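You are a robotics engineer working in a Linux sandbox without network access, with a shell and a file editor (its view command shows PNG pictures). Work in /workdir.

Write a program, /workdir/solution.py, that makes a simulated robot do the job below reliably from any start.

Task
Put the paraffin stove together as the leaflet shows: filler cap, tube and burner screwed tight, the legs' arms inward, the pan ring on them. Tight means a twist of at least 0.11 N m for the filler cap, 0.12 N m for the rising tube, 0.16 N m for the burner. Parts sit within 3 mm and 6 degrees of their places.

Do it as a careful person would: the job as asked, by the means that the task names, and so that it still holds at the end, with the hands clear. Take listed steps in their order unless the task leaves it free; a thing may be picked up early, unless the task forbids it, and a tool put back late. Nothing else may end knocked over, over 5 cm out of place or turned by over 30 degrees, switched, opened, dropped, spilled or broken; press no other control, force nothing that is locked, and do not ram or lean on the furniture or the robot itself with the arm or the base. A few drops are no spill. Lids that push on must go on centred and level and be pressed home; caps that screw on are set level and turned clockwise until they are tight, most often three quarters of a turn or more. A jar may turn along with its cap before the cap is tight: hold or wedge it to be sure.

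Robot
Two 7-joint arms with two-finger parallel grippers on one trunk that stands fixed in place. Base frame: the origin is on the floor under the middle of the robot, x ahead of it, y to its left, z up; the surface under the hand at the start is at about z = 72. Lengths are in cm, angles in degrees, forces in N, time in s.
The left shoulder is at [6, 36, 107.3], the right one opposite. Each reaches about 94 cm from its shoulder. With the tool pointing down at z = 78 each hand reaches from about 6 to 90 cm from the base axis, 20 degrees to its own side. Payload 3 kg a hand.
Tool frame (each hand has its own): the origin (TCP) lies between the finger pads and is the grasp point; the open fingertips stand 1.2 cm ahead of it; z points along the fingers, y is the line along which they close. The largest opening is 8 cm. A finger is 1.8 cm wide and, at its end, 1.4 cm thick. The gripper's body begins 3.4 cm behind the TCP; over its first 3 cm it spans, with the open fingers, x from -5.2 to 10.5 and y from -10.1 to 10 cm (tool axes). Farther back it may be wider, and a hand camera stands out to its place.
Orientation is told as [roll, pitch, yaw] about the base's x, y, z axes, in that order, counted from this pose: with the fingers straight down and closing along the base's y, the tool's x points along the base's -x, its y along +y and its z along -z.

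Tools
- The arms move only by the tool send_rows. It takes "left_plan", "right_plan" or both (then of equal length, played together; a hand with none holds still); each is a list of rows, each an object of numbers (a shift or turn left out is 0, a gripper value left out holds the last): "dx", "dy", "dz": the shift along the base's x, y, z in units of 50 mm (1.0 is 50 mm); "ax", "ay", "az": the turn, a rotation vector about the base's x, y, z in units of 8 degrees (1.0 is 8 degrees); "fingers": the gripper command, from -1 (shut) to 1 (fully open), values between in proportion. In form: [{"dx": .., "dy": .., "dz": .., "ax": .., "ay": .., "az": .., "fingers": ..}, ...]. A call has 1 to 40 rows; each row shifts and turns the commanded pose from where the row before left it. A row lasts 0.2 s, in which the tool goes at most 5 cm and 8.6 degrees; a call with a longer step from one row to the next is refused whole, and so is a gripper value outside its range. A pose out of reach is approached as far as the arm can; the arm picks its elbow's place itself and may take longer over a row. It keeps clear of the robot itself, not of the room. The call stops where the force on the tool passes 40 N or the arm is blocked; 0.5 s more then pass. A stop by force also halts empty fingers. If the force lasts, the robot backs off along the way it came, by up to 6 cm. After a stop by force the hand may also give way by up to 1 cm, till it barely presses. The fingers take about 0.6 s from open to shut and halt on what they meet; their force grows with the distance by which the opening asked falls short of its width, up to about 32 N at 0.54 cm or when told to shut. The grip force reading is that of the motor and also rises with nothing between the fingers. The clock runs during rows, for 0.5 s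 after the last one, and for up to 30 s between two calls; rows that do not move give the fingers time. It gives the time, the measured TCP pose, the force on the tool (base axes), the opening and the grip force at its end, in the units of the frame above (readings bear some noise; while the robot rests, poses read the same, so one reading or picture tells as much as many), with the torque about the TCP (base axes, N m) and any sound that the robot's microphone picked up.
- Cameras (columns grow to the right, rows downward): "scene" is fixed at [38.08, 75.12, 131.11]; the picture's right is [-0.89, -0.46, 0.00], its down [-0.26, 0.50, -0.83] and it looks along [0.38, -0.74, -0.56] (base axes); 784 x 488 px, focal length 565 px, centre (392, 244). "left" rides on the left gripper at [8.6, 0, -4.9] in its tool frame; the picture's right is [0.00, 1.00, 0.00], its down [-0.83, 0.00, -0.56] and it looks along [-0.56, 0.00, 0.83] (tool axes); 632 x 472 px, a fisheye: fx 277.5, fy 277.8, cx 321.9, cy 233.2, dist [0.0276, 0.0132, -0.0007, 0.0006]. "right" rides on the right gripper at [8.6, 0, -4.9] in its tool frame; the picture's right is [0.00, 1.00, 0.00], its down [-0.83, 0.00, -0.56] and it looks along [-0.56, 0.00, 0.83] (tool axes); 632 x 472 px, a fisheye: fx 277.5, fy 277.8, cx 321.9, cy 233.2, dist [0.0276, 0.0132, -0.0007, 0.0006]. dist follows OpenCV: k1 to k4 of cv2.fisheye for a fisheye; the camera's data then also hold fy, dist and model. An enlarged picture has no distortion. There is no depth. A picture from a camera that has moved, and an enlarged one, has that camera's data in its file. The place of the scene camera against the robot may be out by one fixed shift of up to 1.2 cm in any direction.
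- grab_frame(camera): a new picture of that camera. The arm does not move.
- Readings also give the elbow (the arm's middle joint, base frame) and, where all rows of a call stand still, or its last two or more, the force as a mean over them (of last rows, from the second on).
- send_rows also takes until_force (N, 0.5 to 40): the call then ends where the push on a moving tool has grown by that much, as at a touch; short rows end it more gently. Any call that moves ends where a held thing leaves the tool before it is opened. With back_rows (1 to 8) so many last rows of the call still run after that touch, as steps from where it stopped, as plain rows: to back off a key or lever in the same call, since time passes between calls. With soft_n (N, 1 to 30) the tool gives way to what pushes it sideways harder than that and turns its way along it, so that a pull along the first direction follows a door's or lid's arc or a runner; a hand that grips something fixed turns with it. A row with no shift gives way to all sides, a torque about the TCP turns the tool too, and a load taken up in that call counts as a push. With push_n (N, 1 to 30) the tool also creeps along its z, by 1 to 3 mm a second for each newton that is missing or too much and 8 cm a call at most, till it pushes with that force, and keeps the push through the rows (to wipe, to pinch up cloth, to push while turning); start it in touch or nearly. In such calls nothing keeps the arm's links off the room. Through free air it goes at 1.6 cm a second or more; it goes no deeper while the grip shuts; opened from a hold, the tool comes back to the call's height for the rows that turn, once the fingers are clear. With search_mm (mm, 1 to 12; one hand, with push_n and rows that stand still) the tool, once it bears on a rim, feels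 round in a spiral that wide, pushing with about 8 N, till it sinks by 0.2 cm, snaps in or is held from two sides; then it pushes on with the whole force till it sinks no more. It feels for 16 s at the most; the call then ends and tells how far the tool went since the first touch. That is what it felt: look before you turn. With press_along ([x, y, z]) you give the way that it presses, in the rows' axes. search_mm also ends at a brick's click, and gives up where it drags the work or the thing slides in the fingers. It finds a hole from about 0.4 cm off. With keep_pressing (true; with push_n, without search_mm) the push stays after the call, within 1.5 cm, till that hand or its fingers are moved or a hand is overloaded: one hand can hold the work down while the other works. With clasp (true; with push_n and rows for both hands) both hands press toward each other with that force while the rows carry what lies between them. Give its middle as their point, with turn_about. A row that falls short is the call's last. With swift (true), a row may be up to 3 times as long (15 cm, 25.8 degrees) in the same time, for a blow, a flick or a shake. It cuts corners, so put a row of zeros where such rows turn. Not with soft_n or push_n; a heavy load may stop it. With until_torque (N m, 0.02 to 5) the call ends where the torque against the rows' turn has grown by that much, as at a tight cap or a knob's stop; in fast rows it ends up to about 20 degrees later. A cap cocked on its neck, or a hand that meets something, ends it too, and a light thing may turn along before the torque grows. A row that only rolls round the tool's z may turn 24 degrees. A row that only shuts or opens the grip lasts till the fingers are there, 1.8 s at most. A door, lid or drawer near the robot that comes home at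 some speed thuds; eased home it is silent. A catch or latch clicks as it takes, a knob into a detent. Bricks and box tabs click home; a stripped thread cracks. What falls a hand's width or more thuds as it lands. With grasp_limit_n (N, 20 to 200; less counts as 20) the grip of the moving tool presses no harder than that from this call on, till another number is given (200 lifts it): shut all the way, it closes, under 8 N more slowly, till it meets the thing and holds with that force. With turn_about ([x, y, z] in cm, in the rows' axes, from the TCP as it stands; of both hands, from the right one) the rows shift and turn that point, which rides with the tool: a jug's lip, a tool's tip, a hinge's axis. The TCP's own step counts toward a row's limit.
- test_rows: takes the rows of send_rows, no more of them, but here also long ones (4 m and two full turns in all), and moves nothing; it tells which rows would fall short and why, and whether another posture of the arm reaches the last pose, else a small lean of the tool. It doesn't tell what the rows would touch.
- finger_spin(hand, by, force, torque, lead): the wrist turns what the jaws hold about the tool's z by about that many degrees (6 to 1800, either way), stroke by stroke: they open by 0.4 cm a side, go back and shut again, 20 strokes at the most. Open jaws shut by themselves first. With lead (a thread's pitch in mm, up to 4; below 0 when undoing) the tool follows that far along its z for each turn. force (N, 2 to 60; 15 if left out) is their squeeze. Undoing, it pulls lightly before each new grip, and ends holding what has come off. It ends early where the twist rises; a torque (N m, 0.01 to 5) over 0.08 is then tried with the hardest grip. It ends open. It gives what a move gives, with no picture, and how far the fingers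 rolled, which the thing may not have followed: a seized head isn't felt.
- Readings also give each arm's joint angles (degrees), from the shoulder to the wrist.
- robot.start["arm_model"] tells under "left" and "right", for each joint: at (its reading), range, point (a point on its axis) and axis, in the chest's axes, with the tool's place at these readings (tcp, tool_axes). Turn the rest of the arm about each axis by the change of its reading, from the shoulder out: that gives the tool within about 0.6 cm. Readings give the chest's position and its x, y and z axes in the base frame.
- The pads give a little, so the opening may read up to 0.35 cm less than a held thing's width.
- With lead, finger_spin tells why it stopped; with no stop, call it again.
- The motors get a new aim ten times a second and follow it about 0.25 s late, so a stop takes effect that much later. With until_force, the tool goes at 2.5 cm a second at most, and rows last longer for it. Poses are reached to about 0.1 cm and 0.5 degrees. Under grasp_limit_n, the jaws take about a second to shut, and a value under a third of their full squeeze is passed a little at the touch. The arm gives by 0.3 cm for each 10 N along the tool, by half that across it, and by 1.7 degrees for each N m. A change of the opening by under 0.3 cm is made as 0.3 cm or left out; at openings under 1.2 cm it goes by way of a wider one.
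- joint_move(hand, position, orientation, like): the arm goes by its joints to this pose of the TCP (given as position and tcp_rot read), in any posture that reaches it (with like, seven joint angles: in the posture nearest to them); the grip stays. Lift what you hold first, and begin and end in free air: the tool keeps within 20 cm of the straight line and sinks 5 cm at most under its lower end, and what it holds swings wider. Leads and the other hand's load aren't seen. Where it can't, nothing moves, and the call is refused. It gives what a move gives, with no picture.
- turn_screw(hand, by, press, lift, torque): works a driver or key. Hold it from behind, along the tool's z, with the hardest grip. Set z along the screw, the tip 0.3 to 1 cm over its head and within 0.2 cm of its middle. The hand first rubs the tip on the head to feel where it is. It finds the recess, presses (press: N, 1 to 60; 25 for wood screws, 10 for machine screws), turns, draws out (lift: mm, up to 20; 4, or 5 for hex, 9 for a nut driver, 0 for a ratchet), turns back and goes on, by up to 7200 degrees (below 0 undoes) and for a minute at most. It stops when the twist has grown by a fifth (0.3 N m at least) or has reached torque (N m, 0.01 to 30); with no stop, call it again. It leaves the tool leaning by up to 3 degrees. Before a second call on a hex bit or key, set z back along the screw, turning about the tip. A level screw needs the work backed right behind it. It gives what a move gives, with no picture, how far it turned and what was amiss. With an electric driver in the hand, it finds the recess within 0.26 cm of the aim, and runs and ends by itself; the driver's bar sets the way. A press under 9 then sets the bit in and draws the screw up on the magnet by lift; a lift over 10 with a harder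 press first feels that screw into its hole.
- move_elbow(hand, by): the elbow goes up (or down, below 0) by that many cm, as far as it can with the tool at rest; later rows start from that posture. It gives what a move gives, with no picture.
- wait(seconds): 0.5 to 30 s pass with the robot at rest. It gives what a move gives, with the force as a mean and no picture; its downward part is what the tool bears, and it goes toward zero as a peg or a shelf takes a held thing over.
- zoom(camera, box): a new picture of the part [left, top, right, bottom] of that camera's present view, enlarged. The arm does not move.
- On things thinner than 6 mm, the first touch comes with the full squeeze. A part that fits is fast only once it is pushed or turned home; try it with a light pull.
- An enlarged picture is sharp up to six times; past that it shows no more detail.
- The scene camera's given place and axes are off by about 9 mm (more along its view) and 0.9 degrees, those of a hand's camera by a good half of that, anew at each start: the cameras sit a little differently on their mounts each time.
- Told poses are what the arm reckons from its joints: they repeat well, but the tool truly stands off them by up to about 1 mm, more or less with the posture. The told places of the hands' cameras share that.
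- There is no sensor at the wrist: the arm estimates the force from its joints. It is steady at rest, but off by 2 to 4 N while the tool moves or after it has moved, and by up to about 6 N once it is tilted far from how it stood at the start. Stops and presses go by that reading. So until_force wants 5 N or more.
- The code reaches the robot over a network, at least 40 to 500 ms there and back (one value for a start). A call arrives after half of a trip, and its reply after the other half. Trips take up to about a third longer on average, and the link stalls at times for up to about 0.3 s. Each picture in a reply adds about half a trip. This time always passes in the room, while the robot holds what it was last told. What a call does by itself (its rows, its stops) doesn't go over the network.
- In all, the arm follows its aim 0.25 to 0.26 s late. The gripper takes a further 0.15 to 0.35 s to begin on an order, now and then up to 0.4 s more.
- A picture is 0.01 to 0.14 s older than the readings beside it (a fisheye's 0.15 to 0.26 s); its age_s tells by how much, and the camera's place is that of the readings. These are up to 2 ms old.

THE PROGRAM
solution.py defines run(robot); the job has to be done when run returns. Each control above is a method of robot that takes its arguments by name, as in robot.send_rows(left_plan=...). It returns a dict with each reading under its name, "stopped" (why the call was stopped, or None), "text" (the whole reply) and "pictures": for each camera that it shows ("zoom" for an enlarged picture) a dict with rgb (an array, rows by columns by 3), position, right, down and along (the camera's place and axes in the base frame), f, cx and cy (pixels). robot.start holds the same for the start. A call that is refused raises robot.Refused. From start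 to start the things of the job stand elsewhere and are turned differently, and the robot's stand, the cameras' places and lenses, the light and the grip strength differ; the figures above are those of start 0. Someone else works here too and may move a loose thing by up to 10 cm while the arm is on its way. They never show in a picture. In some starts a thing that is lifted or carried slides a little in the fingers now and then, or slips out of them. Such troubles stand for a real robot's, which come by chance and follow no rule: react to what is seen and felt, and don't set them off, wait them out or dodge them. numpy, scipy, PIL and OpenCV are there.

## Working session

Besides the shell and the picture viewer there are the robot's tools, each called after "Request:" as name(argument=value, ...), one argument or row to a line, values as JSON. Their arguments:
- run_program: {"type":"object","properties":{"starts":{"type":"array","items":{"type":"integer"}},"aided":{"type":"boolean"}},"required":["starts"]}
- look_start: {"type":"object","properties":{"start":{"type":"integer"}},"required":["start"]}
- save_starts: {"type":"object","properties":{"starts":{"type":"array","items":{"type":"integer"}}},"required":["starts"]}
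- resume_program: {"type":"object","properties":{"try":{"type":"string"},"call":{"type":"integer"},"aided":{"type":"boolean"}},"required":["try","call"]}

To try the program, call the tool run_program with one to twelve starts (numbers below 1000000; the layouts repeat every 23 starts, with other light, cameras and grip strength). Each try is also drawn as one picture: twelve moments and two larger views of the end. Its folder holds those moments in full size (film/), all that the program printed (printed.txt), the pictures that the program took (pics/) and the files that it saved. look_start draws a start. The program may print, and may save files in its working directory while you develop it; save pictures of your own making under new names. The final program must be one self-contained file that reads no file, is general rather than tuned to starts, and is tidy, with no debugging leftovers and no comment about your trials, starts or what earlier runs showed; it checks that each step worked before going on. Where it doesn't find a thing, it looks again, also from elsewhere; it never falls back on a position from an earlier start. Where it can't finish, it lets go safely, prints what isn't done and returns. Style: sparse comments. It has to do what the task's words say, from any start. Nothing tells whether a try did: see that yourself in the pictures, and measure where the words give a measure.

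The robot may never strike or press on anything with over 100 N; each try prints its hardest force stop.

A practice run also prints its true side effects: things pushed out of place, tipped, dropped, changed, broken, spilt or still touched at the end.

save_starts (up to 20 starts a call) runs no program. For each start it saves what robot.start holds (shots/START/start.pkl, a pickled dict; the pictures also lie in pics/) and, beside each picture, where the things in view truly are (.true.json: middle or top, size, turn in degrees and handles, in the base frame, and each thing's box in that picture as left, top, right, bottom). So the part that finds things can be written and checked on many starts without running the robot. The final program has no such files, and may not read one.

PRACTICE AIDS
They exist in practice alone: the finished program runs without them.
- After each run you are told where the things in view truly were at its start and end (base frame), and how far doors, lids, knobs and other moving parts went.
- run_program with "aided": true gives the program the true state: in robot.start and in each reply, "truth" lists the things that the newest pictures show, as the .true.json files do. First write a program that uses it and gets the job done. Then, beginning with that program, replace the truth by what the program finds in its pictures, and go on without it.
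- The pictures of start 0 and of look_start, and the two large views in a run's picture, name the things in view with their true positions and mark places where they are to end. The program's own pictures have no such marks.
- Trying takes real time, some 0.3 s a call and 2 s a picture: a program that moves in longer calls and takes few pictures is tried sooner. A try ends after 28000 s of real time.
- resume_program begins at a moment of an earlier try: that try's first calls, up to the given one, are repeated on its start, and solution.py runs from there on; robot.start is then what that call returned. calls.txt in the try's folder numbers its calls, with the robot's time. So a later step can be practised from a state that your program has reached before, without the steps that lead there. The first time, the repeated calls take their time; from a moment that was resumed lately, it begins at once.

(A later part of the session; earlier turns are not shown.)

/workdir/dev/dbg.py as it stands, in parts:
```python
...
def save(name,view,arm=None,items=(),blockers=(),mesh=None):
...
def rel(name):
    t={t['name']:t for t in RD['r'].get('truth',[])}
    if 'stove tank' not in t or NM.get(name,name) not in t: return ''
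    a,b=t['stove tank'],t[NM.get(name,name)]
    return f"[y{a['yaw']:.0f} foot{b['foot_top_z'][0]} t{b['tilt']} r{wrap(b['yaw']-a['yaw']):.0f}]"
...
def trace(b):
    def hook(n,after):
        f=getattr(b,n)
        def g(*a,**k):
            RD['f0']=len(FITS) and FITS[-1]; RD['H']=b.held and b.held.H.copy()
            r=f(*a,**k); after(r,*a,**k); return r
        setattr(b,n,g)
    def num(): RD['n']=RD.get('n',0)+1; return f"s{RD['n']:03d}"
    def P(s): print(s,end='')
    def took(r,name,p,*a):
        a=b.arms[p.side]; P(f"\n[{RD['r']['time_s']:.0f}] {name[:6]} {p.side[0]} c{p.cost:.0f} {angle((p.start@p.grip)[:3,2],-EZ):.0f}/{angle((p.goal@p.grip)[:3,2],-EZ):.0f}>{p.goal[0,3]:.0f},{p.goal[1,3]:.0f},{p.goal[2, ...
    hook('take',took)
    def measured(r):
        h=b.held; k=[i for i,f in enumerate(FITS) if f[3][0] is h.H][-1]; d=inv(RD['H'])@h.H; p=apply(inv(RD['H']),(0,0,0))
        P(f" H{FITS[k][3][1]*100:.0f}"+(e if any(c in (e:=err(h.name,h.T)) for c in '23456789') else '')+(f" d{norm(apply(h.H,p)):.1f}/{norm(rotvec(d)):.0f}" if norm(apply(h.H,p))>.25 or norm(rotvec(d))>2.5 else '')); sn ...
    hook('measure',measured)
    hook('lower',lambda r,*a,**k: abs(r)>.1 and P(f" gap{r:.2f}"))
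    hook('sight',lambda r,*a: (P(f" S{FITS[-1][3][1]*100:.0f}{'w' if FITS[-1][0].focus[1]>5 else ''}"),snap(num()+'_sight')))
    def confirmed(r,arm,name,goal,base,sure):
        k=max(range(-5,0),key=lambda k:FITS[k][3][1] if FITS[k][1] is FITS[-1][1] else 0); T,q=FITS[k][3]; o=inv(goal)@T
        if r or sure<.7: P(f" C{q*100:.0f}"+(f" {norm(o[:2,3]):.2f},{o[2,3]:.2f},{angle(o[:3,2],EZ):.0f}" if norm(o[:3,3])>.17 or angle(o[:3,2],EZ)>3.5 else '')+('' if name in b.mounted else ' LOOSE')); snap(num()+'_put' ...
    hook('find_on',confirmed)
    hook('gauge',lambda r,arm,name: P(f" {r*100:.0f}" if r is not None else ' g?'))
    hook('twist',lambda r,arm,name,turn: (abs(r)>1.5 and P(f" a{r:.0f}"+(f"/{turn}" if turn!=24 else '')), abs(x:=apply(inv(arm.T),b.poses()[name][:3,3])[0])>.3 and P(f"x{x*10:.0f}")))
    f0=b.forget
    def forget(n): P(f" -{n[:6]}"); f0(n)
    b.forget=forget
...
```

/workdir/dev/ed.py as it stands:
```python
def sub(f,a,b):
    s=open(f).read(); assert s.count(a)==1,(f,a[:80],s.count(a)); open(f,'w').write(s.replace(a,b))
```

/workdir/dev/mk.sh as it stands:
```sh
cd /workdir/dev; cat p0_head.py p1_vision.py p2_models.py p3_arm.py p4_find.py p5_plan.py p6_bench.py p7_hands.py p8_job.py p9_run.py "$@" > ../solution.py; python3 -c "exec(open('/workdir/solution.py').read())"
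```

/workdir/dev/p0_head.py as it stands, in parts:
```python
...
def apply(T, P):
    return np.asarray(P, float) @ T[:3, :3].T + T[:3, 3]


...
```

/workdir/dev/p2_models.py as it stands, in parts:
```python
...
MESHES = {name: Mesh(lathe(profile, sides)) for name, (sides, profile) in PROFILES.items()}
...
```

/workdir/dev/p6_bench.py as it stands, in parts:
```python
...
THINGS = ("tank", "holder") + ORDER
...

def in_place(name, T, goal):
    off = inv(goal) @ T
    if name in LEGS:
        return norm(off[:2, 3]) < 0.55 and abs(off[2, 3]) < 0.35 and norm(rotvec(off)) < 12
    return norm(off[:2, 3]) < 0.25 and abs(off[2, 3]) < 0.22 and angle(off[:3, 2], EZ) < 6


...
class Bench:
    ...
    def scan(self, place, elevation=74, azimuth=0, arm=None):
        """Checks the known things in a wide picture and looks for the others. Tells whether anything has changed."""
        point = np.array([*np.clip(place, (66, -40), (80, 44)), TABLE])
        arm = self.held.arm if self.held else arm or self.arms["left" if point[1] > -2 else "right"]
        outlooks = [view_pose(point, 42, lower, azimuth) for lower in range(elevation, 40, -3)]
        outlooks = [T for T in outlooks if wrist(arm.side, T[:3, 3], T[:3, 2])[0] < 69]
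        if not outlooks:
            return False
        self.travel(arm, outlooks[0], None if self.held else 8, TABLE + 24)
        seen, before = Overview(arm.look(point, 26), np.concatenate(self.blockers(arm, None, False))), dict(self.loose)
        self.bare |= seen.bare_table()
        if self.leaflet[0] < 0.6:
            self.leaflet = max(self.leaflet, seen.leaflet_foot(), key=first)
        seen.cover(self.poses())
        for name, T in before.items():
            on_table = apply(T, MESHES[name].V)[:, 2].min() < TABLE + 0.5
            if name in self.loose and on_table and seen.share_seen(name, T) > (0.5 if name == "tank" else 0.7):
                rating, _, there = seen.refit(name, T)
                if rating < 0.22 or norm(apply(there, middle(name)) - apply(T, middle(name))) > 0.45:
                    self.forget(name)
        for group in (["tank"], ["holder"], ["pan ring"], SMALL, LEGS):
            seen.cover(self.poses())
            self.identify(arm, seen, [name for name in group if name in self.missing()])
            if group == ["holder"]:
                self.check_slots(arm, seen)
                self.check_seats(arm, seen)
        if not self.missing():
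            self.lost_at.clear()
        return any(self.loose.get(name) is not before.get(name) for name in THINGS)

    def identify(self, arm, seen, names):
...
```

```bash
cd /workdir/runs && for d in 008_start7 011_start7 014_start7 016_start7 017_start7 018_start7; do echo "== $d"; cut -c1-420 $d/printed.txt | head -24; done; cat ../dev/e8.py | head -50
```

```text
== 008_start7
tank [72.4, 8.8, 76.0] -30.0 tilt 0 cap z 79.9 rel -37.0
free 0.05 2 2.5999999999999943 [0.02, -0.18, 0.13] stopped in row 3 (left hand): the torque grew by the amount asked; the commanded pose is n
free 0.05 6 0.7000000000000028 [0.13, -0.06, 0.11] stopped in row 2 (left hand): the torque grew by the amount asked; the commanded pose is n
free 0.08 2 14.400000000000006 [-0.02, -0.22, 0.27] stopped in row 8 (left hand): the torque grew by the amount asked; the commanded pose is n
free 0.08 6 120.0 [0.1, -0.26, -0.08] None
free 0.12 2 1.7000000000000028 [-0.08, 0.16, 0.21] stopped in row 3 (left hand): the torque grew by the amount asked; the commanded pose is n
free 0.12 6 2.200000000000003 [-0.17, 0.05, 0.12] stopped in row 2 (left hand): the torque grew by the amount asked; the commanded pose is n
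0.1 turned 27.6 z 80.73 T [0.03, -0.13, 0.14] F [-0.4, 0.6, 1.0] 2.1 tank [72.4, 8.8, 76.0] -30.0 tilt 0 cap z 79.9 rel -65.0 ['stopped in row 10 (left hand): the torque grew by the amount asked; th']
   released tank [72.4, 8.8, 76.0] -30.0 tilt 0 cap z 79.9 rel -65.0
0.15 turned 3.3 z 80.73 T [0.12, -0.03, 0.15] F [-0.8, -0.1, 2.6] 2.06 tank [72.5, 8.7, 76.0] -30.0 tilt 0 cap z 79.9 rel -67.0 ['stopped in row 3 (left hand): the torque grew by the amount asked; the']
   released tank [72.5, 8.7, 76.0] -30.0 tilt 0 cap z 79.9 rel -67.0
0.2 turned 10.2 z 80.73 T [0.04, 0.05, 0.02] F [-1.6, -0.9, 1.9] 2.06 tank [72.4, 8.7, 76.0] -30.0 tilt 0 cap z 79.9 rel -76.0 ['stopped in row 5 (left hand): the torque grew by the amount asked; the']
   released tank [72.4, 8.7, 76.0] -30.0 tilt 0 cap z 79.9 rel -76.0
0.25 turned 2.7 z 80.71 T [-0.15, -0.34, 0.36] F [-2.6, 0.7, 0.9] 2.06 tank [72.3, 8.8, 76.0] -28.0 tilt 0 cap z 79.9 rel -82.0 ['stopped in row 3 (left hand): the torque grew by the amount asked; the']
   released tank [72.3, 8.8, 76.0] -28.0 tilt 0 cap z 79.9 rel -82.0
0.3 turned 18.4 z 80.59 T [-0.25, -0.24, 0.07] F [-1.0, 0.1, 2.1] 2.08 tank [73.0, 8.3, 76.0] -36.0 tilt 0 cap z 79.9 rel -88.0 ['stopped in row 7 (left hand): the torque grew by the amount asked; the']
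   released tank [73.0, 8.3, 76.0] -36.0 tilt 0 cap z 79.9 rel -88.0
0.4 turned 89.6 z 80.41 T [-0.22, 0.1, 0.41] F [-0.9, 2.6, 12.5] 2.06 tank [74.8, 4.1, 76.0] -89.0 tilt 0 cap z 79.9 rel -88.0 []
   released tank [74.8, 4.1, 76.0] -89.0 tilt 0 cap z 79.9 rel -88.0
0.5 turned 27.6 z 79.86 T [0.07, 0.11, 0.05] F [-1.3, 0.4, 2.6] 2.16 tank [74.3, 3.4, 76.0] -99.0 tilt 0 cap z 79.9 rel -88.0 ['stopped in row 11 (left hand): the torque grew by the amount asked; th']
   released tank [74.4, 3.3, 76.0] -99.0 tilt 0 cap z 79.9 rel -88.0
0.7 turned 89.0 z 80.41 T [-0.24, -0.34, 0.41] F [-0.7, 3.8, 13.9] 2.06 tank [73.8, 0.8, 76.0] -127.0 tilt 0 cap z 79.9 rel -88.0 []
   released tank [73.8, 0.8, 76.0] -127.0 tilt 0 cap z 79.9 rel -88.0
== 011_start7
  tank 0.82 e(0,1,-1)y-0  outer cap 0.96 e(-0,0,-0)  burner 0.90 e(1,1,-0)  inner cap 0.94 e(1,0,0)  filler cap 0.91 e(0,0,0)  spirit cup 0.70 e(-0,0,-0)  holder 0.81 e(1,0,-1)  first leg 0.84 e(1,0,-0)y-0  second leg 0.92 e(1,-0,-1)y0  third leg 0.96 e(1,0,-1)y-0  pan ring 0.91 e(3,-4,-6)  rising tube 0.83 e(0,1,-0)  pan ring 0.90 e(-1,0,-6)  pan ring 0.67 e(1,-2,-2)
[54s] take tank left c0.5 tilt 0/0 to 63,6 False w8.0  tank 0.74 e(-1,0,0)y0
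[72s] take tank left c0.5 tilt 0/0 to 63,6 True w1.09  filler cap 0.91 e(0,-0,0)
[104s] take filler cap left c1.1 tilt 0/0 to 61,2 True w2.06  held 0.92 e(-1,-0,1) H[ 0.05 -0.01  1.62]  sight 0.75  gap 0.43 F[0.  1.  1.3] off[-0.02  0.03]
 filler cap on tank [64.0, 6.5] -27.0 foot 79.7 tilt 0 rel 167.0 tcp 81.29
  spin tank [64.1, 6.6] -27.0 foot 79.5 tilt 0 rel 166.0 tcp 81.12 roll -204 ['fingers rolled: 360.0', 'strokes: 7']
  spin tank [64.0, 6.6] -30.0 foot 79.4 tilt 0 rel 172.0 tcp 81.08 roll -202 ['fingers rolled: 360.0', 'strokes: 5']
  spin tank [64.0, 6.5] -31.0 foot 79.2 tilt 0 rel -179.0 tcp 80.89 roll -134 ['fingers rolled: 329.0', 'strokes: 8', 'stopped: the twist at the wrist rose to the torque asked for']
  press tank [64.0, 6.5] -31.0 foot 79.2 tilt 0 rel 167.0 80.88 11.5 0.26 2.08
  press tank [64.6, 5.9] -40.0 foot 79.2 tilt 0 rel 167.0 80.82 13.3 0.27 2.1
  twist 0.15000000000000002

TROUBLE there is no way to take the rising tube

tank e(0,1,0)y-1; outer e(-0,0,-0); burner e(1,1,-0); inner e(1,0,0); spirit e(-0,0,-0); holder e(1,0,-1); first e(1,0,-0)y-0; second e(1,-0,-1)y0; third e(1,0,-1)y-0; rising e(0,1,-0); pan e(1,-2,-2); filler e(-0,1,0)
== 014_start7

[61s] take tank left c0.5 tilt 0/0 to 63,6 True w1.09
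[93s] take filler cap left c1.1 tilt 0/0 to 61,2 True w2.06  held 0.93 e(-0,-1,0) H[-0.02  0.    1.51]  sight 0.75  gap 0.58 F[-2.1  0.5  0.5] off[-0.08  0.01]  sight 0.82
   gauge 0.542 [y-27 foot79.7 t0 r167]  sight 0.80
   gauge 0.425 [y-27 foot79.7 t0 r167] |120 a-0 q0.49 z80.99 T0.30[y-27 foot79.6 t0 r47] |120 a0 q0.53 z80.90 T0.32[y-27 foot79.6 t0 r-73]  sight 0.81
   gauge 0.386 [y-27 foot79.6 t0 r-73] |120 a0 q0.53 z80.87 T0.16[y-27 foot79.5 t0 r168] |120 a0 q0.55 z80.77 T0.28[y-27 foot79.5 t0 r50]  sight 0.79
   gauge 0.227 [y-27 foot79.5 t0 r50] |120 a0 q0.52 z80.87 T0.20[y-27 foot79.4 t0 r-71] |120 a-0 q0.52 z80.79 T-0.11[y-27 foot79.4 t0 r169]  sight 0.78
   gauge 0.150 [y-27 foot79.4 t0 r169] |120 a-0 q0.53 z80.76 T0.07[y-27 foot79.3 t0 r49] |30 a0 q0.51 z80.74 T0.06[y-27 foot79.3 t0 r18] |30 a0 q0.58 z80.71 T0.12[y-27 foot79.3 t0 r-12] |30 a-0 q0.55 z80.67 T0.09[y-27 foot79.3 t0 r-42] |30 a-0 q0.56 z80.65 T0.10[y-27 foot79.3 t0 r-72]  sight 0.78
   gauge 0.057 [y-28 foot79.3 t0 r-72] |30 a0 q0.66 z80.67 T0.21[y-28 foot79.2 t0 r-101] |30 a-0 q0.59 z80.64 T-0.09[y-28 foot79.2 t0 r-130] |30 a-0 q0.53 z80.61 T0.07[y-28 foot79.2 t0 r-160] |30 a-0 q0.52 z80.52 T0.23[y-28 foot79.2 t0 r177] |30 a12 q0.75 z80.40 T0.34[y-40 foot79.2 t0 r167]  sight 0.73
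   gauge -0.029 [y-40 foot79.2 t0 r167]
TROUBLE the fingers met something beside the rising tube

tank e(-0,0,0)y0; outer e(-0,0,-0); burner e(0,0,-0); inner e(1,-0,0); spirit e(-0,0,-0); holder e(1,-1,-0); first e(1,-0,-0)y-0; second e(1,-1,-0)y-0; third e(1,-0,-0)y-0; pan e(1,-1,0); filler e(-0,-0,-0)
== 016_start7

[256s] take rising tube left c5.2 tilt 39/52 to 64,6 True w2.1  held 0.71 e(-0,0,-0) H[0.87 0.   1.7 ]  sight 0.70
   STOP stopped in row 12 (left hand): the force on the tool changed by as muc left [ 0.01 -0.09 -0.54] F[-1.4  2.9  1.4] T[-0.19  0.03  0.24] z[ 0.28 -0.73 -0.62] p[63.73  6.58 81.23]
   STOP stopped in row 5 (left hand): the force on the tool changed by as much left [ 0.    0.   -0.64] F[-1.6  3.2  1.9] T[-0.17  0.01  0.22] z[ 0.29 -0.73 -0.62] p[63.73  6.58 81.23]  gap 0.49 F[-1.6  3.2  1.9] off[0.03 0.03]  sight 0.76
   gauge 0.501 [y-40 foot79.5 t0 r151]  sight 0.80
   gauge 0.497 [y-40 foot79.5 t0 r151] |120 a0 q0.65 z81.59 T0.05[y-40 foot79.5 t0 r31] |120 a0 q0.69 z81.53 T-0.06[y-40 foot79.4 t0 r-89]  sight 0.79
   gauge 0.428 [y-40 foot79.4 t0 r-84] |120 a0 q0.61 z81.61 T0.04[y-40 foot79.4 t0 r156] |120 a0 q0.68 z81.55 T-0.04[y-40 foot79.3 t0 r37]  sight 0.81
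   gauge 0.342 [y-40 foot79.3 t0 r36] |120 a0 q0.82 z81.50 T0.06[y-40 foot79.3 t0 r-84] |120 a0 q0.68 z81.42 T0.11[y-40 foot79.3 t0 r156]  sight 0.81
   gauge 0.252 [y-40 foot79.3 t0 r156] |120 a0 q0.59 z81.36 T0.07[y-41 foot79.2 t0 r38] |120 a1 q0.66 z81.25 T0.27[y-41 foot79.2 t0 r-82]
   STOP stopped in row 1 (left hand): the force on the tool passed its limit a left [ 0.02 -0.02  0.81] F[-3.1  2.   1.5] T[-0.15 -0.33  0.14] z[ 0.  0. -1.] p[64.39  5.81 80.44]  sight 0.81
   gauge 0.172 [y-41 foot79.2 t0 r-82] |120 a0 q0.84 z81.34 T0.24[y-41 foot79.1 t0 r159] |120 a0 q0.67 z81.29 T0.22[y-41 foot79.1 t0 r39]
   STOP stopped in row 1 (left hand): the force on the tool passed its limit a left [ 0.11 -0.03  0.94] F[-1.4  0.5  1.9] T[-0.16  0.03  0.12] z[ 0.  0. -1.] p[64.53  5.7  80.35]  sight 0.81
   gauge 0.092 [y-41 foot79.1 t0 r40] |120 a0 q0.82 z81.17 T0.02[y-41 foot79.1 t0 r-81] |30 a-0 q0.56 z81.14 T0.11[y-41 foot79.0 t0 r-111] |30 a-0 q0.49 z81.12 T0.08[y-41 foot79.0 t0 r-141] |30 a0 q0.44 z81.07 T0.03[y-41 foot79.0 t0 r-171] |30 a0 q0.45 z81.04 T0.30[y-41 foot79.0 t0 r160]  sight 0.82
   gauge 0.017 [y-41 foot79.0 t0 r160] |30 a2 q0.47 z81.00 T0.35[y-43 foot79.0 t0 r150] |30 a2 q0.52 z80.83 T0.47[y-46 foot79.0 t0 r150] |30 a3 q0.77 z80.59 T0.57[y-48 foot79.0 t0 r150] |30 a6 q0.82 z80.42 T0.56[y-54 foot79.0 t0 r150]
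   STOP stopped in row 1 (left hand): the force on the tool passed its limit a left [-0.22  0.1   0.15] F[-3.2  2.2  3.8] T[-0.15 -0.21  0.06] z[ 0.   -0.01 -1.  ] p[64.95  5.42 80.27]  sight 0.84
   gauge 0.010 [y-54 foot79.0 t0 r151]
[456s] take spirit cup left c0.1 tilt 0/0 to 65,5 True w4.26  held 0.82 e(0,-0,-0) H[-0.01 -0.01  1.42]  sight 0.76  gap 0.01 F[-1.9  2.7  3.3] off[-0.04 -0.05]
[496s] take burner left c0.0 tilt 0/0 to 65,5 True w4.12  held 0.84 e(-0,-0,-1) H[-0.07 -0.    2.98]  sight 0.63
   STOP stopped in row 13 (left hand): the force on the tool changed by as muc left [ 0.01  0.04 -0.76] F[-0.7  0.2  1.4] T[ 0.07 -0.07 -0.01] z[-0.01 -0.   -1.  ] p[64.94  5.26 86.19]
   STOP stopped in row 6 (left hand): the force on the tool changed by as much left [ 0.02 -0.01 -0.69] F[-0.5  1.   1.1] T[-0.16 -0.24  0.04] z[-0. -0. -1.] p[64.92  5.27 86.19]  gap 0.54 F[-0.5  1.   1.1] off[-0.04 -0.02]
TROUBLE the rising tube isn't where it was

tank e(1,0,0)y0; outer e(-0,0,-0); inner e(1,-0,0); holder e(1,-1,-0); first e(1,-0,-0)y-0; second e(1,-1,-0)y-0; third e(1,-0,-0)y-0; pan e(1,-1,0); filler e(0,-1,-0); rising e(1,-0,-0); spirit e(1,-0,0); burner e(1,-1,0)
== 017_start7
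  sight 0.77
   gauge 0.481 [y-54 foot83.2 t0 r-3]  sight 0.82
   gauge 0.496 [y-54 foot83.2 t0 r-3] |120 a-0 q0.58 z86.17 T-0.03[y-54 foot83.2 t0 r-123] |120 a0 q0.58 z86.13 T0.13[y-54 foot83.1 t0 r117] F [-6.7  3.  14.2] 0.13 F [-3.   2.3  6.9] 86.13 F [-1.3  1.6  1.8] 0.15 86.12  sight 0.81
   gauge 0.413 [y-54 foot83.1 t0 r117] |120 a0 q0.58 z86.07 T0.25[y-54 foot83.1 t0 r-3] |120 a0 q0.58 z86.02 T0.23[y-54 foot83.0 t0 r-123] F [-5.6  4.4 13.6] 0.23 F [-1.9  3.4  6.1] 86.02 F [-0.7  1.8  1.2] 0.26 86.02  sight 0.81
   gauge 0.330 [y-54 foot83.0 t0 r-123] |120 a0 q0.60 z85.96 T0.22[y-54 foot83.0 t0 r118] |120 a0 q0.56 z85.90 T0.16[y-54 foot82.9 t0 r-3] F [-1.5  2.7 12.1] 0.16 F [0.2 2.2 6.7] 85.91 F [-1.2  0.5  0.4] 0.35 85.9  sight 0.81
   gauge 0.251 [y-54 foot83.0 t0 r-3] |120 a0 q0.73 z85.92 T0.21[y-55 foot82.9 t0 r-122] |120 a0 q0.58 z85.87 T0.09[y-55 foot82.9 t0 r118] F [-2.6  2.1 13. ] 0.09 F [-2.8  1.9  7.8] 85.87 F [-0.6  0.9  1.3] 0.14 85.87  sight 0.81
   gauge 0.218 [y-55 foot82.9 t0 r118] |120 a0 q0.59 z85.83 T0.23[y-55 foot82.8 t0 r-2] |120 a0 q0.57 z85.80 T0.00[y-55 foot82.8 t0 r-122] F [-6.7  3.8 14. ] 0.0 F [-4.1  1.9  6.9] 85.8 F [-0.8  2.6  1.9] -0.02 85.8  sight 0.82
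   gauge 0.069 [y-55 foot82.8 t0 r-122] |30 a0 q0.63 z85.76 T0.20[y-55 foot82.8 t0 r-151] |30 a-0 q0.53 z85.76 T0.07[y-55 foot82.8 t0 r178] |30 a0 q0.55 z85.75 T0.19[y-55 foot82.8 t0 r148] |30 a-0 q0.52 z85.74 T0.11[y-55 foot82.7 t0 r118] |30 a-0 q0.56 z85.71 T0.21[y-55 foot82.7 t0 r88] |30 a0 q0.54 z85.69 T0.27[y-55 foot82.7 t0 r58] |30 a0 q0.54 z85.69 T0.25[y-55 foot82.7 t0 r28] |30 a3 q0.72 z85.66 T0.24[y-59 foot8
   gauge -0.013 [y-59 foot82.7 t0 r7] |30 a3 q0.64 z85.70 T0.51[y-62 foot82.7 t0 r-19] |30 a27 q0.65 z85.68 T0.48[y-89 foot82.7 t0 r-22] F [-1.   0.8 13.7] 0.48 F [ 1.4 -1.2  7.1] 85.68 F [-0.5  1.   0.7] 0.06 85.67  sight 0.80
   gauge -0.038 [y-89 foot82.7 t0 r-22]
[711s] take inner cap left c2.3 tilt 0/0 to 65,5 True w2.39  held 0.91 e(-0,-0,-0) H[0.09 0.   1.35]  sight 0.80  gap -0.02 F[-0.4  3.   3. ] off[0.03 0.01]
[751s] take outer cap left c2.3 tilt 10/10 to 65,5 True w3.44  held 0.70 e(0,0,-0) H[0.34 0.   1.58]  sight 0.75  gap -0.05 F[-0.3  1.8  4.6] off[-0.01  0.07]
[794s] take third leg left c1.3 tilt 10/10 to 73,5 True w0.4  held 0.94 e(-1,-0,0)y1 H[ 2.48 -0.01 14.33]  sight 0.78  gap -0.02 F[-1.   2.1  5.5] off[ 0.   -0.02]
[846s] take second leg right c1.7 tilt 26/26 to 62,-1 True w0.38  held 0.95 e(-1,-1,0)y-1 H[ 6.55  0.01 13.1 ]  sight 0.58
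   STOP stopped in row 30 (right hand): the force on the tool changed by as mu left [ 0.01 -0.08 -0.16] F[-2.4  2.7 -1.1] T[-0.13 -0.4   0.07] z[ 0.21  0.39 -0.9 ] p[62.13 -0.77 88.7 ]  gap -0.03 F[-2.4  2.7 -1.1] off[-0.04  0.03]
[889s] take first leg right c4.4 tilt 44/42 to 77,-8 True w1.01  held 0.92 e(-0,1,1)y-0 H[8.03 0.01 9.01]  sight 0.73  gap 0.02 F[-0.8 -0.2  5.6] off[ 0.09 -0.02]
[920s] take first leg right c2.0 tilt 0/0 to 62,11 False w1.99
TROUBLE there is no way to take the first leg

tank e(1,1,1)y0; holder ; pan e(1,-1,0); first e(266,98,-100)y179; filler e(0,1,0); rising e(0,1,0); spirit e(0,1,1); burner e(0,0,0); inner e(0,2,0); outer e(-0,1,0); third e(0,-2,1)y0; second e(-0,-0,1)y0
== 018_start7

[64] tank l c0 0/0>63,6,72 L0.81
[95] filler l c0 0/0>61,2,80 L0.92 S0.74 H0.94e(-1,0,0) d0.0/0 gap0.04 C0.95 0.01,0.05,0 g47 g43 g36 g26 g16 g6 a7/24T0.53 a13/24T0.30 g-2 T0 0.31[y-47 foot79.2 t0 r165]
TROUBLE[245] there is no way to fit the rising tube from here
TROUBLE[245] there is no way to fit the rising tube from here
TROUBLE[245] there is no way to fit the rising tube from here
TROUBLE[245] there is no way to fit the rising tube from here
undone ['rising tube', 'spirit cup', 'burner', 'inner cap', 'outer cap', 'first leg', 'second leg', 'third leg', 'pan ring']
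tank e(0,1,0)y0; outer e(0,0,0); burner e(1,1,0); inner e(2,0,0); spirit e(0,0,0); rising e(1,0,-1); holder ; first e(1,0,0)y-0; second e(1,0,0)y-0; third e(1,1,0)y-0; pan e(1,1,0); filler e(0,0,0)
def rel(name):
    t={t['name']:t for t in RD['r']['truth']}; a,b=t['stove tank'],t[NM.get(name,name)]
    return f"tank {a['centre'][:2]} {a['yaw']} foot {b['foot_top_z'][0]} tilt {b['tilt']} rel {wrap(b['yaw']-a['yaw'])}"
def screw(self,arm,name):
    print('\n',name,'released',rel(name))
    seat=self.seats(name)[0]; T=self.poses()[name]; h={'filler cap':1.45,'rising tube':2.2,'burner':3.0}[name]
    top=with_roll(arm.side,np.r_[seat[:2,3],T[2,3]+h],-EZ,60)
    self.travel(arm,shifted(top,EZ*4),BITES[name][1]+1.2)
    seat=self.sight(arm,name,seat,'tank'); T=self.poses()[name]
    T,q=max((self.inspect(arm,name,T@flat(0,0,0,a),(.1,.1,.15,3,3,8),.3) for a in (0,)),key=lambda t:t[1]); snap('on_'+name.split()[0])
    print('  seen',q,(inv(seat)@T)[:3,3],angle(T[:3,2],EZ))
    top=with_roll(arm.side,np.r_[seat[:2,3],T[2,3]+h],-EZ,60); top=nudged(top,np.r_[0,0,0,0,0,wrap(heading(T[:3,0])-heading(top[:3,0]),30)])
    arm.go(shifted(top,EZ*2),top,step=.5); arm.settle(top)
    for i in range(8):
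        r=arm.call('finger_spin',hand=arm.side,by=360,force=15,torque=0.05,lead=PITCH[name]*10); arm.aim=arm.T
        print('  spin',rel(name),'tcp',arm.T[2,3],'roll %.0f'%roll_of(arm.side,arm.T),[x[:40] for x in extra(r)],arm.opening)
        back=30*round((60-roll_of(arm.side,arm.T))/30); arm.go(*[nudged(arm.aim,np.r_[0,0,0,0,0,back*k/4]) for k in (1,2,3,4)])
        if r['stopped']: break
    arm.grip(0,grasp_limit_n=200)
    T0=self.loose['tank']
    def press(n,a):
        arm.follow([arm.aim]*2+[nudged(arm.aim,np.r_[0,0,0,0,0,-a/5*k]) for k in range(1,6)],push_n=n,keep_pressing=True); arm.aim=arm.T
        print('  press',n,rel(name),arm.T[2,3],arm.reading('force')[2],arm.reading('ft_torque')[2],arm.opening)
    for i in range(10):
        press(15,15)
        t=[t for t in RD['r']['truth'] if t['name']=='stove tank'][0]
        if abs(wrap(t['yaw']-heading(T0[:3,0])))>8: break
    if name=='burner':
        for n in (3,3,15,15,28,28): press(n,8)
    z=arm.reading('ft_torque')[2]; arm.grip(arm.opening+.9); print('  twist',z-arm.reading('ft_torque')[2])
    arm.go(shifted(arm.aim,EZ*5))
    self.loose['tank']=tank_truth([t for t in RD['r']['truth'] if t['name']=='stove tank'][0]); self.mounted[name]=pose(SEATS[name])
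Job.screw=screw
def run(robot):
    b=Job(robot); setup(b); b.tank_ready=False; trace(b)
    for a in b.arms.values(): a.calibrate()
    b.survey()
    for i in range(30):
        if len(b.mounted)==len(ORDER): break
        try: b.step()
        except Trouble as t: print('\nTROUBLE',t); snap('trouble'); break
    print(); report(b)
```

```bash
cd /workdir/dev && python3 - <<'E'
exec(open('ed.py').read())
sub('p6_bench.py','''        return any(self.loose.get(name) is not before.get(name) for name in THINGS)
''','''        return not all(alike(name, self.loose.get(name), before.get(name)) for name in THINGS)
''')
sub('p6_bench.py','''def in_place(name, T, goal):''','''def alike(name, A, B):
    """Whether a thing takes up the same space at two poses, each of which may be None."""
    if A is B or A is None or B is None:
        return A is B
    return cKDTree(apply(A, MESHES[name].cloud)).query(apply(B, MESHES[name].cloud))[0].max() < 0.8


def in_place(name, T, goal):''')
sub('dbg.py','''and P(f"x{x*10:.0f}")))''','''and P(f"x{x*10:.0f}"), abs(r)>1.5 and name=='filler cap' and P(rel(name).split(' ')[-1][:-1])))''')
E
sh mk.sh dbg.py e11.py
```

```text
(no output)
```

Request:
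run_program(
  starts=[49,52,56,57,55,47],
  aided=true,
)

```text
start 49: the program ran to its end; ended at 1019 s after 734 calls; force stops 0; side effects: none; picture: runs/046_start49/film.png
truly, at the start (base frame, cm): stove tank middle [77.0, 6.7, 76.0], turned -91.0 degrees; stove leg middle [73.2, -5.1, 80.8], turned -92.0 degrees; stove leg middle [78.7, -5.3, 80.8], turned -92.0 degrees; stove leg middle [84.2, -5.5, 80.8], turned -92.0 degrees; pan ring middle [71.6, -27.0, 72.4], turned 130.0 degrees; spirit cup middle [61.6, 34.9, 72.6], turned -88.0 degrees; inner burner cap middle [86.6, 37.2, 72.6], turned 173.0 degrees; outer burner cap middle [68.9, 20.9, 72.9], turned 125.0 degrees; filler cap middle [61.7, 11.1, 72.7], turned 12.0 degrees; rising tube middle [81.9, 30.5, 73.1], turned 49.0 degrees; burner middle [64.5, 2.5, 74.0], turned 158.0 degrees; leg holder middle [79.0, -6.8, 73.8], turned -92.0 degrees
truly, at the end (base frame, cm): stove tank middle [62.8, 1.0, 76.0], turned -157.0 degrees; stove leg middle [65.4, -3.0, 82.0], turned -67.0 degrees; stove leg middle [57.5, 2.8, 82.0], turned 173.0 degrees; stove leg middle [66.3, 6.6, 82.0], turned 54.0 degrees; pan ring middle [63.1, 2.0, 89.6], turned 158.0 degrees; spirit cup middle [63.0, 2.1, 83.0], turned -152.0 degrees; outer burner cap middle [63.0, 2.0, 86.8], turned 110.0 degrees; filler cap middle [61.3, 6.0, 79.9], turned -74.0 degrees; rising tube middle [63.0, 2.0, 81.4], turned -13.0 degrees; burner middle [63.0, 2.0, 84.7], turned 119.0 degrees; sheave middle [61.5, -61.5, 72.8], turned -90.0 degrees

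[53] tank l c1 0/0>71,10,72 L80 -filler
[87] filler r c3 36/36>67,9,80 False
[119] filler l c1 10/10>67,9,80 L90 F28 S72 H93 C87 44 41 37 29 19 7 a2r83 a2x4r83 a5x5r82 1 a16r83 1
[272] rising l c1 0/0>79,31,73 L68 H62
[313] rising l c4 38/52>72,8,79 L87 S84 H84 C88 51 58 39 40 23 13 13 -0 a4 a5 a11 -2
[508] spirit l c0 0/0>73,8,82 L83 S72 H84 C86 -inner 
[553] burner r c1 18/18>73,8,83 L71 S72 H77 C80 38 49 41 26 25 21 23 7 a10 a3 a22 -5 -inner 
[746] tank l c1 0/0>63,2,72 L77
[778] inner  l c3 18/18>63,2,86 L88 S88 H89 C91
[813] outer  l c2 0/0>63,2,86 L92 S79 H70 C88
[849] third  r c0 2/0>66,-5,74 L85 w386/28 S80 S80 H87 gap0.11 C80
[897] second r c2 2/0>56,3,74 L85 w386/28 S77 S71 H89 C77 0.17,0.03,1
[938] first  r c3 20/18>67,8,74 L93 w386/28 S63 S77 H91 C95
[986] pan ri r c0 0/0>63,2,89 L83 H88 S78w H85 C85The stove is assembled.
TRUE leg(0,2,0)t2 leg(0,-1,0)t1 leg(0,2,0)t1 pan(0,0,0)t0

start 52: the program ran to its end; ended at 1640 s after 1186 calls; force stops 0; side effects: none; picture: runs/046_start52/film.png
truly, at the start (base frame, cm): stove tank middle [80.0, 4.8, 76.0], turned 46.0 degrees; stove leg middle [62.3, -18.0, 80.8], turned -84.0 degrees; stove leg middle [67.8, -17.4, 80.8], turned -84.0 degrees; stove leg middle [73.3, -16.8, 80.8], turned -84.0 degrees; pan ring middle [69.4, -32.1, 72.4], turned 108.0 degrees; spirit cup middle [60.4, 8.9, 72.6], turned -60.0 degrees; inner burner cap middle [66.2, 16.4, 72.6], turned -44.0 degrees; outer burner cap middle [82.5, 20.0, 72.9], turned 15.0 degrees; filler cap middle [60.4, -3.1, 72.7], turned 155.0 degrees; rising tube middle [62.7, 32.4, 73.1], turned 40.0 degrees; burner middle [67.9, 22.6, 74.0], turned -35.0 degrees; leg holder middle [68.2, -18.8, 73.8], turned -84.0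 degrees
truly, at the end (base frame, cm): stove tank middle [72.4, 2.0, 76.0], turned -14.0 degrees; stove leg middle [63.3, -22.1, 74.2], turned -84.0 degrees; stove leg middle [67.8, -17.4, 80.8], turned -84.0 degrees; stove leg middle [73.3, -16.8, 80.8], turned -84.0 degrees; pan ring middle [69.4, -32.1, 72.4], turned 108.0 degrees; spirit cup middle [71.5, 1.4, 83.0], turned -83.0 degrees; inner burner cap middle [71.5, 1.3, 86.6], turned -42.0 degrees; outer burner cap middle [71.5, 1.2, 86.8], turned -4.0 degrees; filler cap middle [70.5, -2.8, 79.9], turned 94.0 degrees; rising tube middle [71.5, 1.4, 81.4], turned 108.0 degrees; burner middle [71.5, 1.4, 84.7], turned -80.0 degrees

[60] tank l c0 0/0>69,1,72 L79
[103] filler r c2 18/18>72,-2,80 L94 F42 S71 H91 C89 44 46 40 29 12 9 a5r108 a13r108 0 -rising
[277] rising l c3 39/52>71,2,79 False -rising
[306] rising l c4 39/52>71,2,79 L84 S75 H83 C81 46 49 40 34 25 16 5 -0 a8 a7 a5 -3
[528] spirit l c0 0/0>71,2,82 L88 STOP[532] the held thing left the to left[ 0.   0.1 -0. ]
TROUBLE[532] the held thing left the tool; the commanded pose i
TROUBLE[532] the spirit cup slipped out of the fingers
[561] spirit l c0 0/0>71,2,82 L87 S71 H83 C86
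[603] burner l c0 0/0>71,2,83 L85 S80w H79 d0.4/0 C83 48 51 42 42 23 18 8 -6 a12 a9 -0
[812] inner  l c2 0/0>71,1,86 L78 S77 H91 C86
[854] outer  l c2 10/10>71,1,86 L90 S74 H76 d0.4/4 C86
[898] third  r c1 2/0>77,-3,74 L85 w383/42 S75 STOP[903] the held thing left the to left[ 0.  -0.1  3.1]
TROUBLE[903] the held thing left the tool; the commanded pose i
TROUBLE[903] the third leg slipped out of the fingers SOUND ['heard: thud'] -third 
[1057] third  r c1 1/0>65,-1,74 False -third 
[1130] third  r c1 3/0>65,-1,74 False -third 
[1255] third  r c1 3/0>65,-1,74 False -third 
[1328] third  r c1 3/0>65,-1,74 False -third 
[1446] third  r c1 3/0>77,-3,74 False -third 
[1515] third  r c1 3/0>65,-1,74 FalseNot done: first leg, second leg, third leg, pan ring
TRUE leg(88,202,-78)t73 leg(47,-161,-12)t2 leg(82,-118,-12)t2 pan(60,-330,-172)t0

start 56: the program ran to its end; ended at 509 s after 330 calls; force stops 0; side effects: none; picture: runs/046_start56/film.png
truly, at the start (base frame, cm): stove tank middle [65.6, 0.9, 76.0], turned -82.0 degrees; stove leg middle [66.9, -16.4, 80.8], turned -98.0 degrees; stove leg middle [72.3, -17.2, 80.8], turned -98.0 degrees; stove leg middle [77.8, -18.0, 80.8], turned -98.0 degrees; pan ring middle [77.7, -34.7, 72.4], turned -21.0 degrees; spirit cup middle [88.3, 8.1, 72.6], turned 86.0 degrees; inner burner cap middle [62.3, 28.9, 72.6], turned -72.0 degrees; outer burner cap middle [88.2, 23.5, 72.9], turned 176.0 degrees; filler cap middle [68.2, 17.8, 72.7], turned -77.0 degrees; rising tube middle [79.5, -2.0, 73.1], turned 129.0 degrees; burner middle [79.5, 19.5, 74.0], turned -9.0 degrees; leg holder middle [72.4, -18.6, 73.8], turned -98.0 degrees
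truly, at the end (base frame, cm): stove tank middle [68.7, 8.3, 76.0], turned -94.0 degrees; stove leg middle [66.9, -16.4, 80.8], turned -98.0 degrees; stove leg middle [72.3, -17.2, 80.8], turned -98.0 degrees; stove leg middle [77.8, -18.0, 80.8], turned -98.0 degrees; pan ring middle [77.7, -34.7, 72.4], turned -21.0 degrees; spirit cup middle [88.3, 8.1, 72.6], turned 86.0 degrees; inner burner cap middle [62.3, 28.9, 72.6], turned -72.0 degrees; outer burner cap middle [88.2, 23.5, 72.9], turned 176.0 degrees; filler cap middle [63.7, 9.4, 79.9], turned -99.0 degrees; rising tube middle [79.6, -3.2, 73.1], turned -142.0 degrees; burner middle [79.5, 19.5, 74.0], turned -9.0 degrees

[53] tank l c0 0/0>63,1,72 L80
[82] filler l c0 0/0>59,2,80 L88 F40 S69 H92 C84 43 48 37 30 14 8 a12r-5 0
[229] rising l c5 16/16>68,20,73 L62 STOP[232] the held thing left the to left[-13.1  21.5  -0.1]
TROUBLE[232] the held thing left the tool; the commanded pose i
TROUBLE[232] the rising tube slipped out of the fingers
TROUBLE[244] there is no way to fit the rising tube from here
[267] tank r c0 0/0>63,4,72 L76
TROUBLE[278] there is no way to fit the rising tube from here
[307] tank l c1 0/0>67,0,72 L82
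TROUBLE[320] there is no way to fit the rising tube from here
[347] tank l c1 0/0>71,2,72 L81
TROUBLE[357] there is no way to fit the rising tube from here
[387] tank r c0 0/0>67,5,72 L76
TROUBLE[397] there is no way to fit the rising tube from here
[419] tank r c0 0/0>64,8,72 L77
TROUBLE[429] there is no way to fit the rising tube from here
[451] tank r c0 0/0>63,12,72 L75
TROUBLE[462] there is no way to fit the rising tube from here
[484] tank r c0 0/0>68,9,72 L76
TROUBLE[495] there is no way to fit the rising tube from hereNot done: rising tube, spirit cup, burner, inner cap, outer cap, first leg, second leg, third leg, pan ring
TRUE leg(160,134,-12)t2 leg(137,183,-12)t2 leg(113,233,-12)t2 pan(429,128,-172)t0 spi(-5,204,-104)t0 inn(-195,-70,-140)t0 out(-159,192,-139)t0 ris(114,125,-83)t90 bur(-113,108,-107)t0

start 57: the program ran to its end; ended at 1035 s after 721 calls; force stops 0; side effects: none; picture: runs/046_start57/film.png
truly, at the start (base frame, cm): stove tank middle [84.7, 7.6, 76.0], turned -77.0 degrees; stove leg middle [58.8, -4.3, 80.8], turned -86.0 degrees; stove leg middle [64.2, -3.9, 80.8], turned -86.0 degrees; stove leg middle [69.7, -3.5, 80.8], turned -86.0 degrees; pan ring middle [76.4, -28.1, 72.4], turned -39.0 degrees; spirit cup middle [62.9, 36.2, 72.6], turned 117.0 degrees; inner burner cap middle [61.4, 28.9, 72.6], turned -5.0 degrees; outer burner cap middle [76.0, 25.4, 72.9], turned -95.0 degrees; filler cap middle [64.9, 19.9, 72.7], turned -107.0 degrees; rising tube middle [81.3, 39.9, 73.1], turned 152.0 degrees; burner middle [69.5, 13.0, 74.0], turned -162.0 degrees; leg holder middle [64.6, -5.4, 73.8], turned -86.0 degrees
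truly, at the end (base frame, cm): stove tank middle [65.3, 8.2, 76.0], turned -145.0 degrees; stove leg middle [68.4, 4.8, 82.0], turned -55.0 degrees; stove leg middle [59.9, 9.0, 82.0], turned -175.0 degrees; stove leg middle [67.7, 14.2, 82.0], turned 65.0 degrees; pan ring middle [65.3, 9.2, 89.6], turned -12.0 degrees; spirit cup middle [65.3, 9.4, 83.0], turned 68.0 degrees; inner burner cap middle [65.4, 9.3, 86.6], turned -19.0 degrees; outer burner cap middle [65.3, 9.3, 86.8], turned -111.0 degrees; filler cap middle [62.9, 12.8, 79.9], turned 155.0 degrees; rising tube middle [65.3, 9.3, 81.4], turned 23.0 degrees; burner middle [65.3, 9.3, 84.7], turned 144.0 degrees; sheave middle [61.5, -56.5, 72.8], turned -90.0 degrees

[58] burner l c0 0/0>73,35,72 L86 H79
[93] tank l c1 0/0>64,11,72 L73
[128] filler l c2 31/31>60,10,80 L84 F40 S91 H93 C80 42 44 39 26 23 14 a3/120r-58 a6r-60 a11r-60 1
[262] rising l c1 1/0>78,51,73 L63 H61
[301] rising l c3 38/52>64,10,80 L85 S76 H81 C86 48 42 35 34 27 15 6 a2 -0 a12 a13 -3
[497] spirit l c0 0/0>65,9,82 L83 S77 H84 C87 0.09,-0.21,0
[537] burner l c0 0/0>65,10,83 L82 S77 H81 C80 42 45 39 34 27 20 14 3 a7 a12 -0
[719] inner  l c2 0/0>65,9,86 L83 S74 H91 C82
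[756] outer  l c2 0/0>65,9,86 L92 S74 H70 C86
[794] third  r c0 2/0>69,3,74 L73 w384/40 S78 S76 H83 C89 0.19,-0.05,1
[846] second l c1 2/0>59,9,74 L64 w384/40 S73 S77 H84 C93
[897] first  l c1 2/0>68,15,74 L68 w384/40 S84 S81 H78 gap3.02
TROUBLE[926] the first leg didn't go home S82 H81 C88 -pan ri
TROUBLE[977] the fingers missed the pan ring
[1001] pan ri r c0 0/0>65,9,89 L88 H90 S80w H87 C88The stove is assembled.
TRUE leg(-2,-1,0)t2 leg(-2,-2,0)t2 leg(-1,-1,0)t2 pan(1,0,0)t0

start 55: the program ran to its end; ended at 1272 s after 763 calls; force stops 0; side effects: none; picture: runs/046_start55/film.png
truly, at the start (base frame, cm): stove tank middle [78.5, -1.6, 76.0], turned 35.0 degrees; stove leg middle [68.8, -22.5, 80.8], turned -69.0 degrees; stove leg middle [74.0, -20.5, 80.8], turned -69.0 degrees; stove leg middle [79.2, -18.6, 80.8], turned -69.0 degrees; pan ring middle [76.1, -42.0, 72.4], turned 62.0 degrees; spirit cup middle [66.5, 19.4, 72.6], turned -21.0 degrees; inner burner cap middle [74.0, 29.6, 72.6], turned -99.0 degrees; outer burner cap middle [63.6, 7.2, 72.9], turned -101.0 degrees; filler cap middle [63.1, -1.0, 72.7], turned -153.0 degrees; rising tube middle [63.1, 27.5, 73.1], turned 10.0 degrees; burner middle [83.7, 16.7, 74.0], turned 178.0 degrees; leg holder middle [74.8, -21.8, 73.8], turned -70.0 degrees
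truly, at the end (base frame, cm): stove tank middle [72.3, -1.3, 76.0], turned -45.0 degrees; stove leg middle [72.8, -6.8, 82.0], turned -75.0 degrees; stove leg middle [65.9, 0.2, 82.0], turned 165.0 degrees; stove leg middle [75.3, 2.5, 82.0], turned 45.0 degrees; pan ring middle [71.2, -1.4, 89.6], turned 93.0 degrees; spirit cup middle [71.2, -1.4, 83.0], turned -54.0 degrees; inner burner cap middle [71.3, -1.4, 86.6], turned -143.0 degrees; outer burner cap middle [71.2, -1.4, 86.8], turned -71.0 degrees; filler cap middle [68.2, -4.4, 79.9], turned 58.0 degrees; rising tube middle [71.2, -1.4, 81.4], turned 115.0 degrees; burner middle [71.2, -1.4, 84.7], turned 135.0 degrees

[70] filler r c0 0/0>63,-15,72 L92 F30 H91
[116] tank l c1 0/0>69,-2,72 L82
[162] filler r c2 0/0>70,-6,80 L96 F30 S82 H90 C88 46 44 36 24 16 6 a7r103 a7r103 a2x4r103 -1
[357] rising l c4 38/52>70,-2,80 L75 S80 H73 C75 49 48 48 34 24 18 6 -2 a5 a3 a6 a3 a9 -2
[621] spirit l c0 0/0>71,-2,82 L85 S79 H87 C89
[668] burner l c1 18/18>71,-2,83 L86 S83 H80 C88 52 48 45 33 26 11 6 0 a7 a9 -3
[936] inner  l c2 0/0>71,-1,86 L85 H91
[974] inner  l c3 10/10>71,-1,86 L84 S81 H86 C87
[1022] outer  l c3 10/10>71,-1,86 L93 S75 H71 C88
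[1069] third  r c0 2/0>73,-8,74 L83 w385/30 S85 S77 H87 C92
[1124] second r c2 3/0>65,0,74 L92 w385/30 S82w S75 H90 C92
[1175] first  r c2 2/0>76,4,74 L88 w385/30 S80 S80 H91 C88
[1230] pan ri r c0 0/0>71,-1,89 L90 H92 S86w H89 C90The stove is assembled.
TRUE leg(0,1,0)t2 leg(0,-2,0)t1 leg(1,-1,0)t0 pan(-1,0,0)t0

start 47: the program ran to its end; ended at 1271 s after 746 calls; force stops 0; side effects: none; picture: runs/046_start47/film.png
truly, at the start (base frame, cm): stove tank middle [82.9, 7.3, 76.0], turned 163.0 degrees; stove leg middle [64.7, -7.6, 80.8], turned -82.0 degrees; stove leg middle [70.1, -6.8, 80.8], turned -82.0 degrees; stove leg middle [75.6, -6.0, 80.8], turned -82.0 degrees; pan ring middle [72.7, -24.6, 72.4], turned -73.0 degrees; spirit cup middle [86.0, 31.3, 72.6], turned -168.0 degrees; inner burner cap middle [75.9, 20.9, 72.6], turned 30.0 degrees; outer burner cap middle [67.2, 22.1, 72.9], turned -89.0 degrees; filler cap middle [57.8, 9.6, 72.7], turned -105.0 degrees; rising tube middle [65.5, 45.1, 73.1], turned -166.0 degrees; burner middle [60.0, 3.2, 74.0], turned 25.0 degrees; leg holder middle [70.6, -8.2, 73.8], turned -82.0 degrees
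truly, at the end (base frame, cm): stove tank middle [69.7, 10.7, 76.0], turned 96.0 degrees; stove leg middle [73.8, 5.8, 82.0], turned -54.0 degrees; stove leg middle [65.2, 9.5, 82.0], turned -174.0 degrees; stove leg middle [72.8, 15.3, 82.0], turned 66.0 degrees; pan ring middle [70.6, 10.2, 89.6], turned -75.0 degrees; spirit cup middle [70.6, 10.2, 83.0], turned 145.0 degrees; inner burner cap middle [70.6, 10.2, 86.6], turned 74.0 degrees; outer burner cap middle [70.7, 10.2, 86.8], turned -29.0 degrees; filler cap middle [74.9, 10.7, 79.9], turned -142.0 degrees; rising tube middle [70.6, 10.2, 81.4], turned 28.0 degrees; burner middle [70.6, 10.2, 84.7], turned 1.0 degrees; sheave middle [61.5, -56.5, 72.8], turned -90.0 degrees

[66] tank l c1 0/0>70,10,72 L79
[108] filler l c2 31/31>71,14,80 L87 F37 S85 H88 C79 45 46 35 24 13 5 a6r121 a4r122 a8r122 0
[306] rising l c5 43/48>70,11,80 L76 S76 H77 C78 50 48 43 33 23 15 10 -0 a7 a6 a5 a10 -1 -burner
[551] spirit l c1 18/18>70,10,82 False
[582] spirit l c1 18/18>70,10,82 L91 S77 H93 C92
[630] burner l c1 10/10>70,10,83 L86 S75 H83 C85 44 46 41 31 22 14 5 -3 a8 a7 -3
[871] inner  l c4 18/18>71,10,86 L90 S85 H90 C90
[920] outer  l c3 18/18>71,10,86 L93 S78 H78 C87
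[961] third  l c1 2/0>75,5,74 L79 w384/37 STOP[964] the held thing left the to left[0.  0.  0.7]
TROUBLE[964] the third leg slipped out of the fingers
[999] third  l c1 4/0>75,5,74 L83 w384/37 S74 S79 H83 C84
[1052] second l c1 2/0>64,9,74 L78 w384/37 S77 S81 H87 C94
[1112] first  l c3 12/10>74,17,74 L87 w384/37 STOP[1115] the held thing left the to left[ 0.1 -0.1  0. ]
TROUBLE[1115] the first leg slipped out of the fingers
[1160] first  l c3 16/18>74,17,74 L91 w384/36 S86 S77 H83 gap0.16 C81
[1231] pan ri r c0 0/0>71,10,89 L90 H91 S81w H88 C89The stove is assembled.
TRUE leg(-2,0,0)t2 leg(-1,1,0)t1 leg(0,1,0)t0 pan(0,0,0)t0
```

```bash
cd /workdir/runs && python3 - <<'E'
from PIL import Image
im=Image.open('046_start52/film.png'); im.crop((0,600,1280,1000)).save('/tmp/a.png')
E
ls 046_start52/pics | grep png | tail -42 | head -12 | tr '\n' ' '; ls 046_start56 | tr '\n' ' '; ls 046_start56/pics | grep png | sed -n '75,100p' | tr '\n' ' '
```

```text
943_zoom.png 946_zoom.png 947_zoom.png 950_zoom.png 951_zoom.png 952_zoom.png 953_zoom.png 954_zoom.png 955_zoom.png 956_zoom.png 957_zoom.png 959_zoom.png calls.txt ck_0.0.pkl ck_202.9.pkl ck_228.7.pkl ck_231.8.pkl ck_244.2.pkl ck_26.5.pkl ck_278.0.pkl ck_320.3.pkl ck_357.2.pkl ck_397.3.pkl ck_428.6.pkl ck_462.1.pkl ck_495.4.pkl ck_62.3.pkl ck_81.6.pkl ck_95.7.pkl film film.png pics printed.txt s001_sight.pkl s001_sight.png s002_held.pkl s002_held.png s003_put.pkl s003_put.png solution.py trouble1.pkl trouble1.png trouble10.pkl trouble10.png trouble2.pkl trouble2.png trouble3.pkl trouble3.png trouble4.pkl trouble4.png trouble5.pkl trouble5.png trouble6.pkl trouble6.png trouble7.pkl trouble7.png trouble8.pkl trouble8.png trouble9.pkl trouble9.png zfinal.pkl zfinal.png 249_zoom.png 253_zoom.png 266_zoom.png 272_zoom.png 275_zoom.png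 288_zoom.png 294_zoom.png 297_zoom.png 310_zoom.png 313_zoom.png 317_zoom.png 330_zoom.png 333_zoom.png 336_zoom.png 349_zoom.png 352_zoom.png 355_zoom.png 368_zoom.png 373_zoom.png 
```

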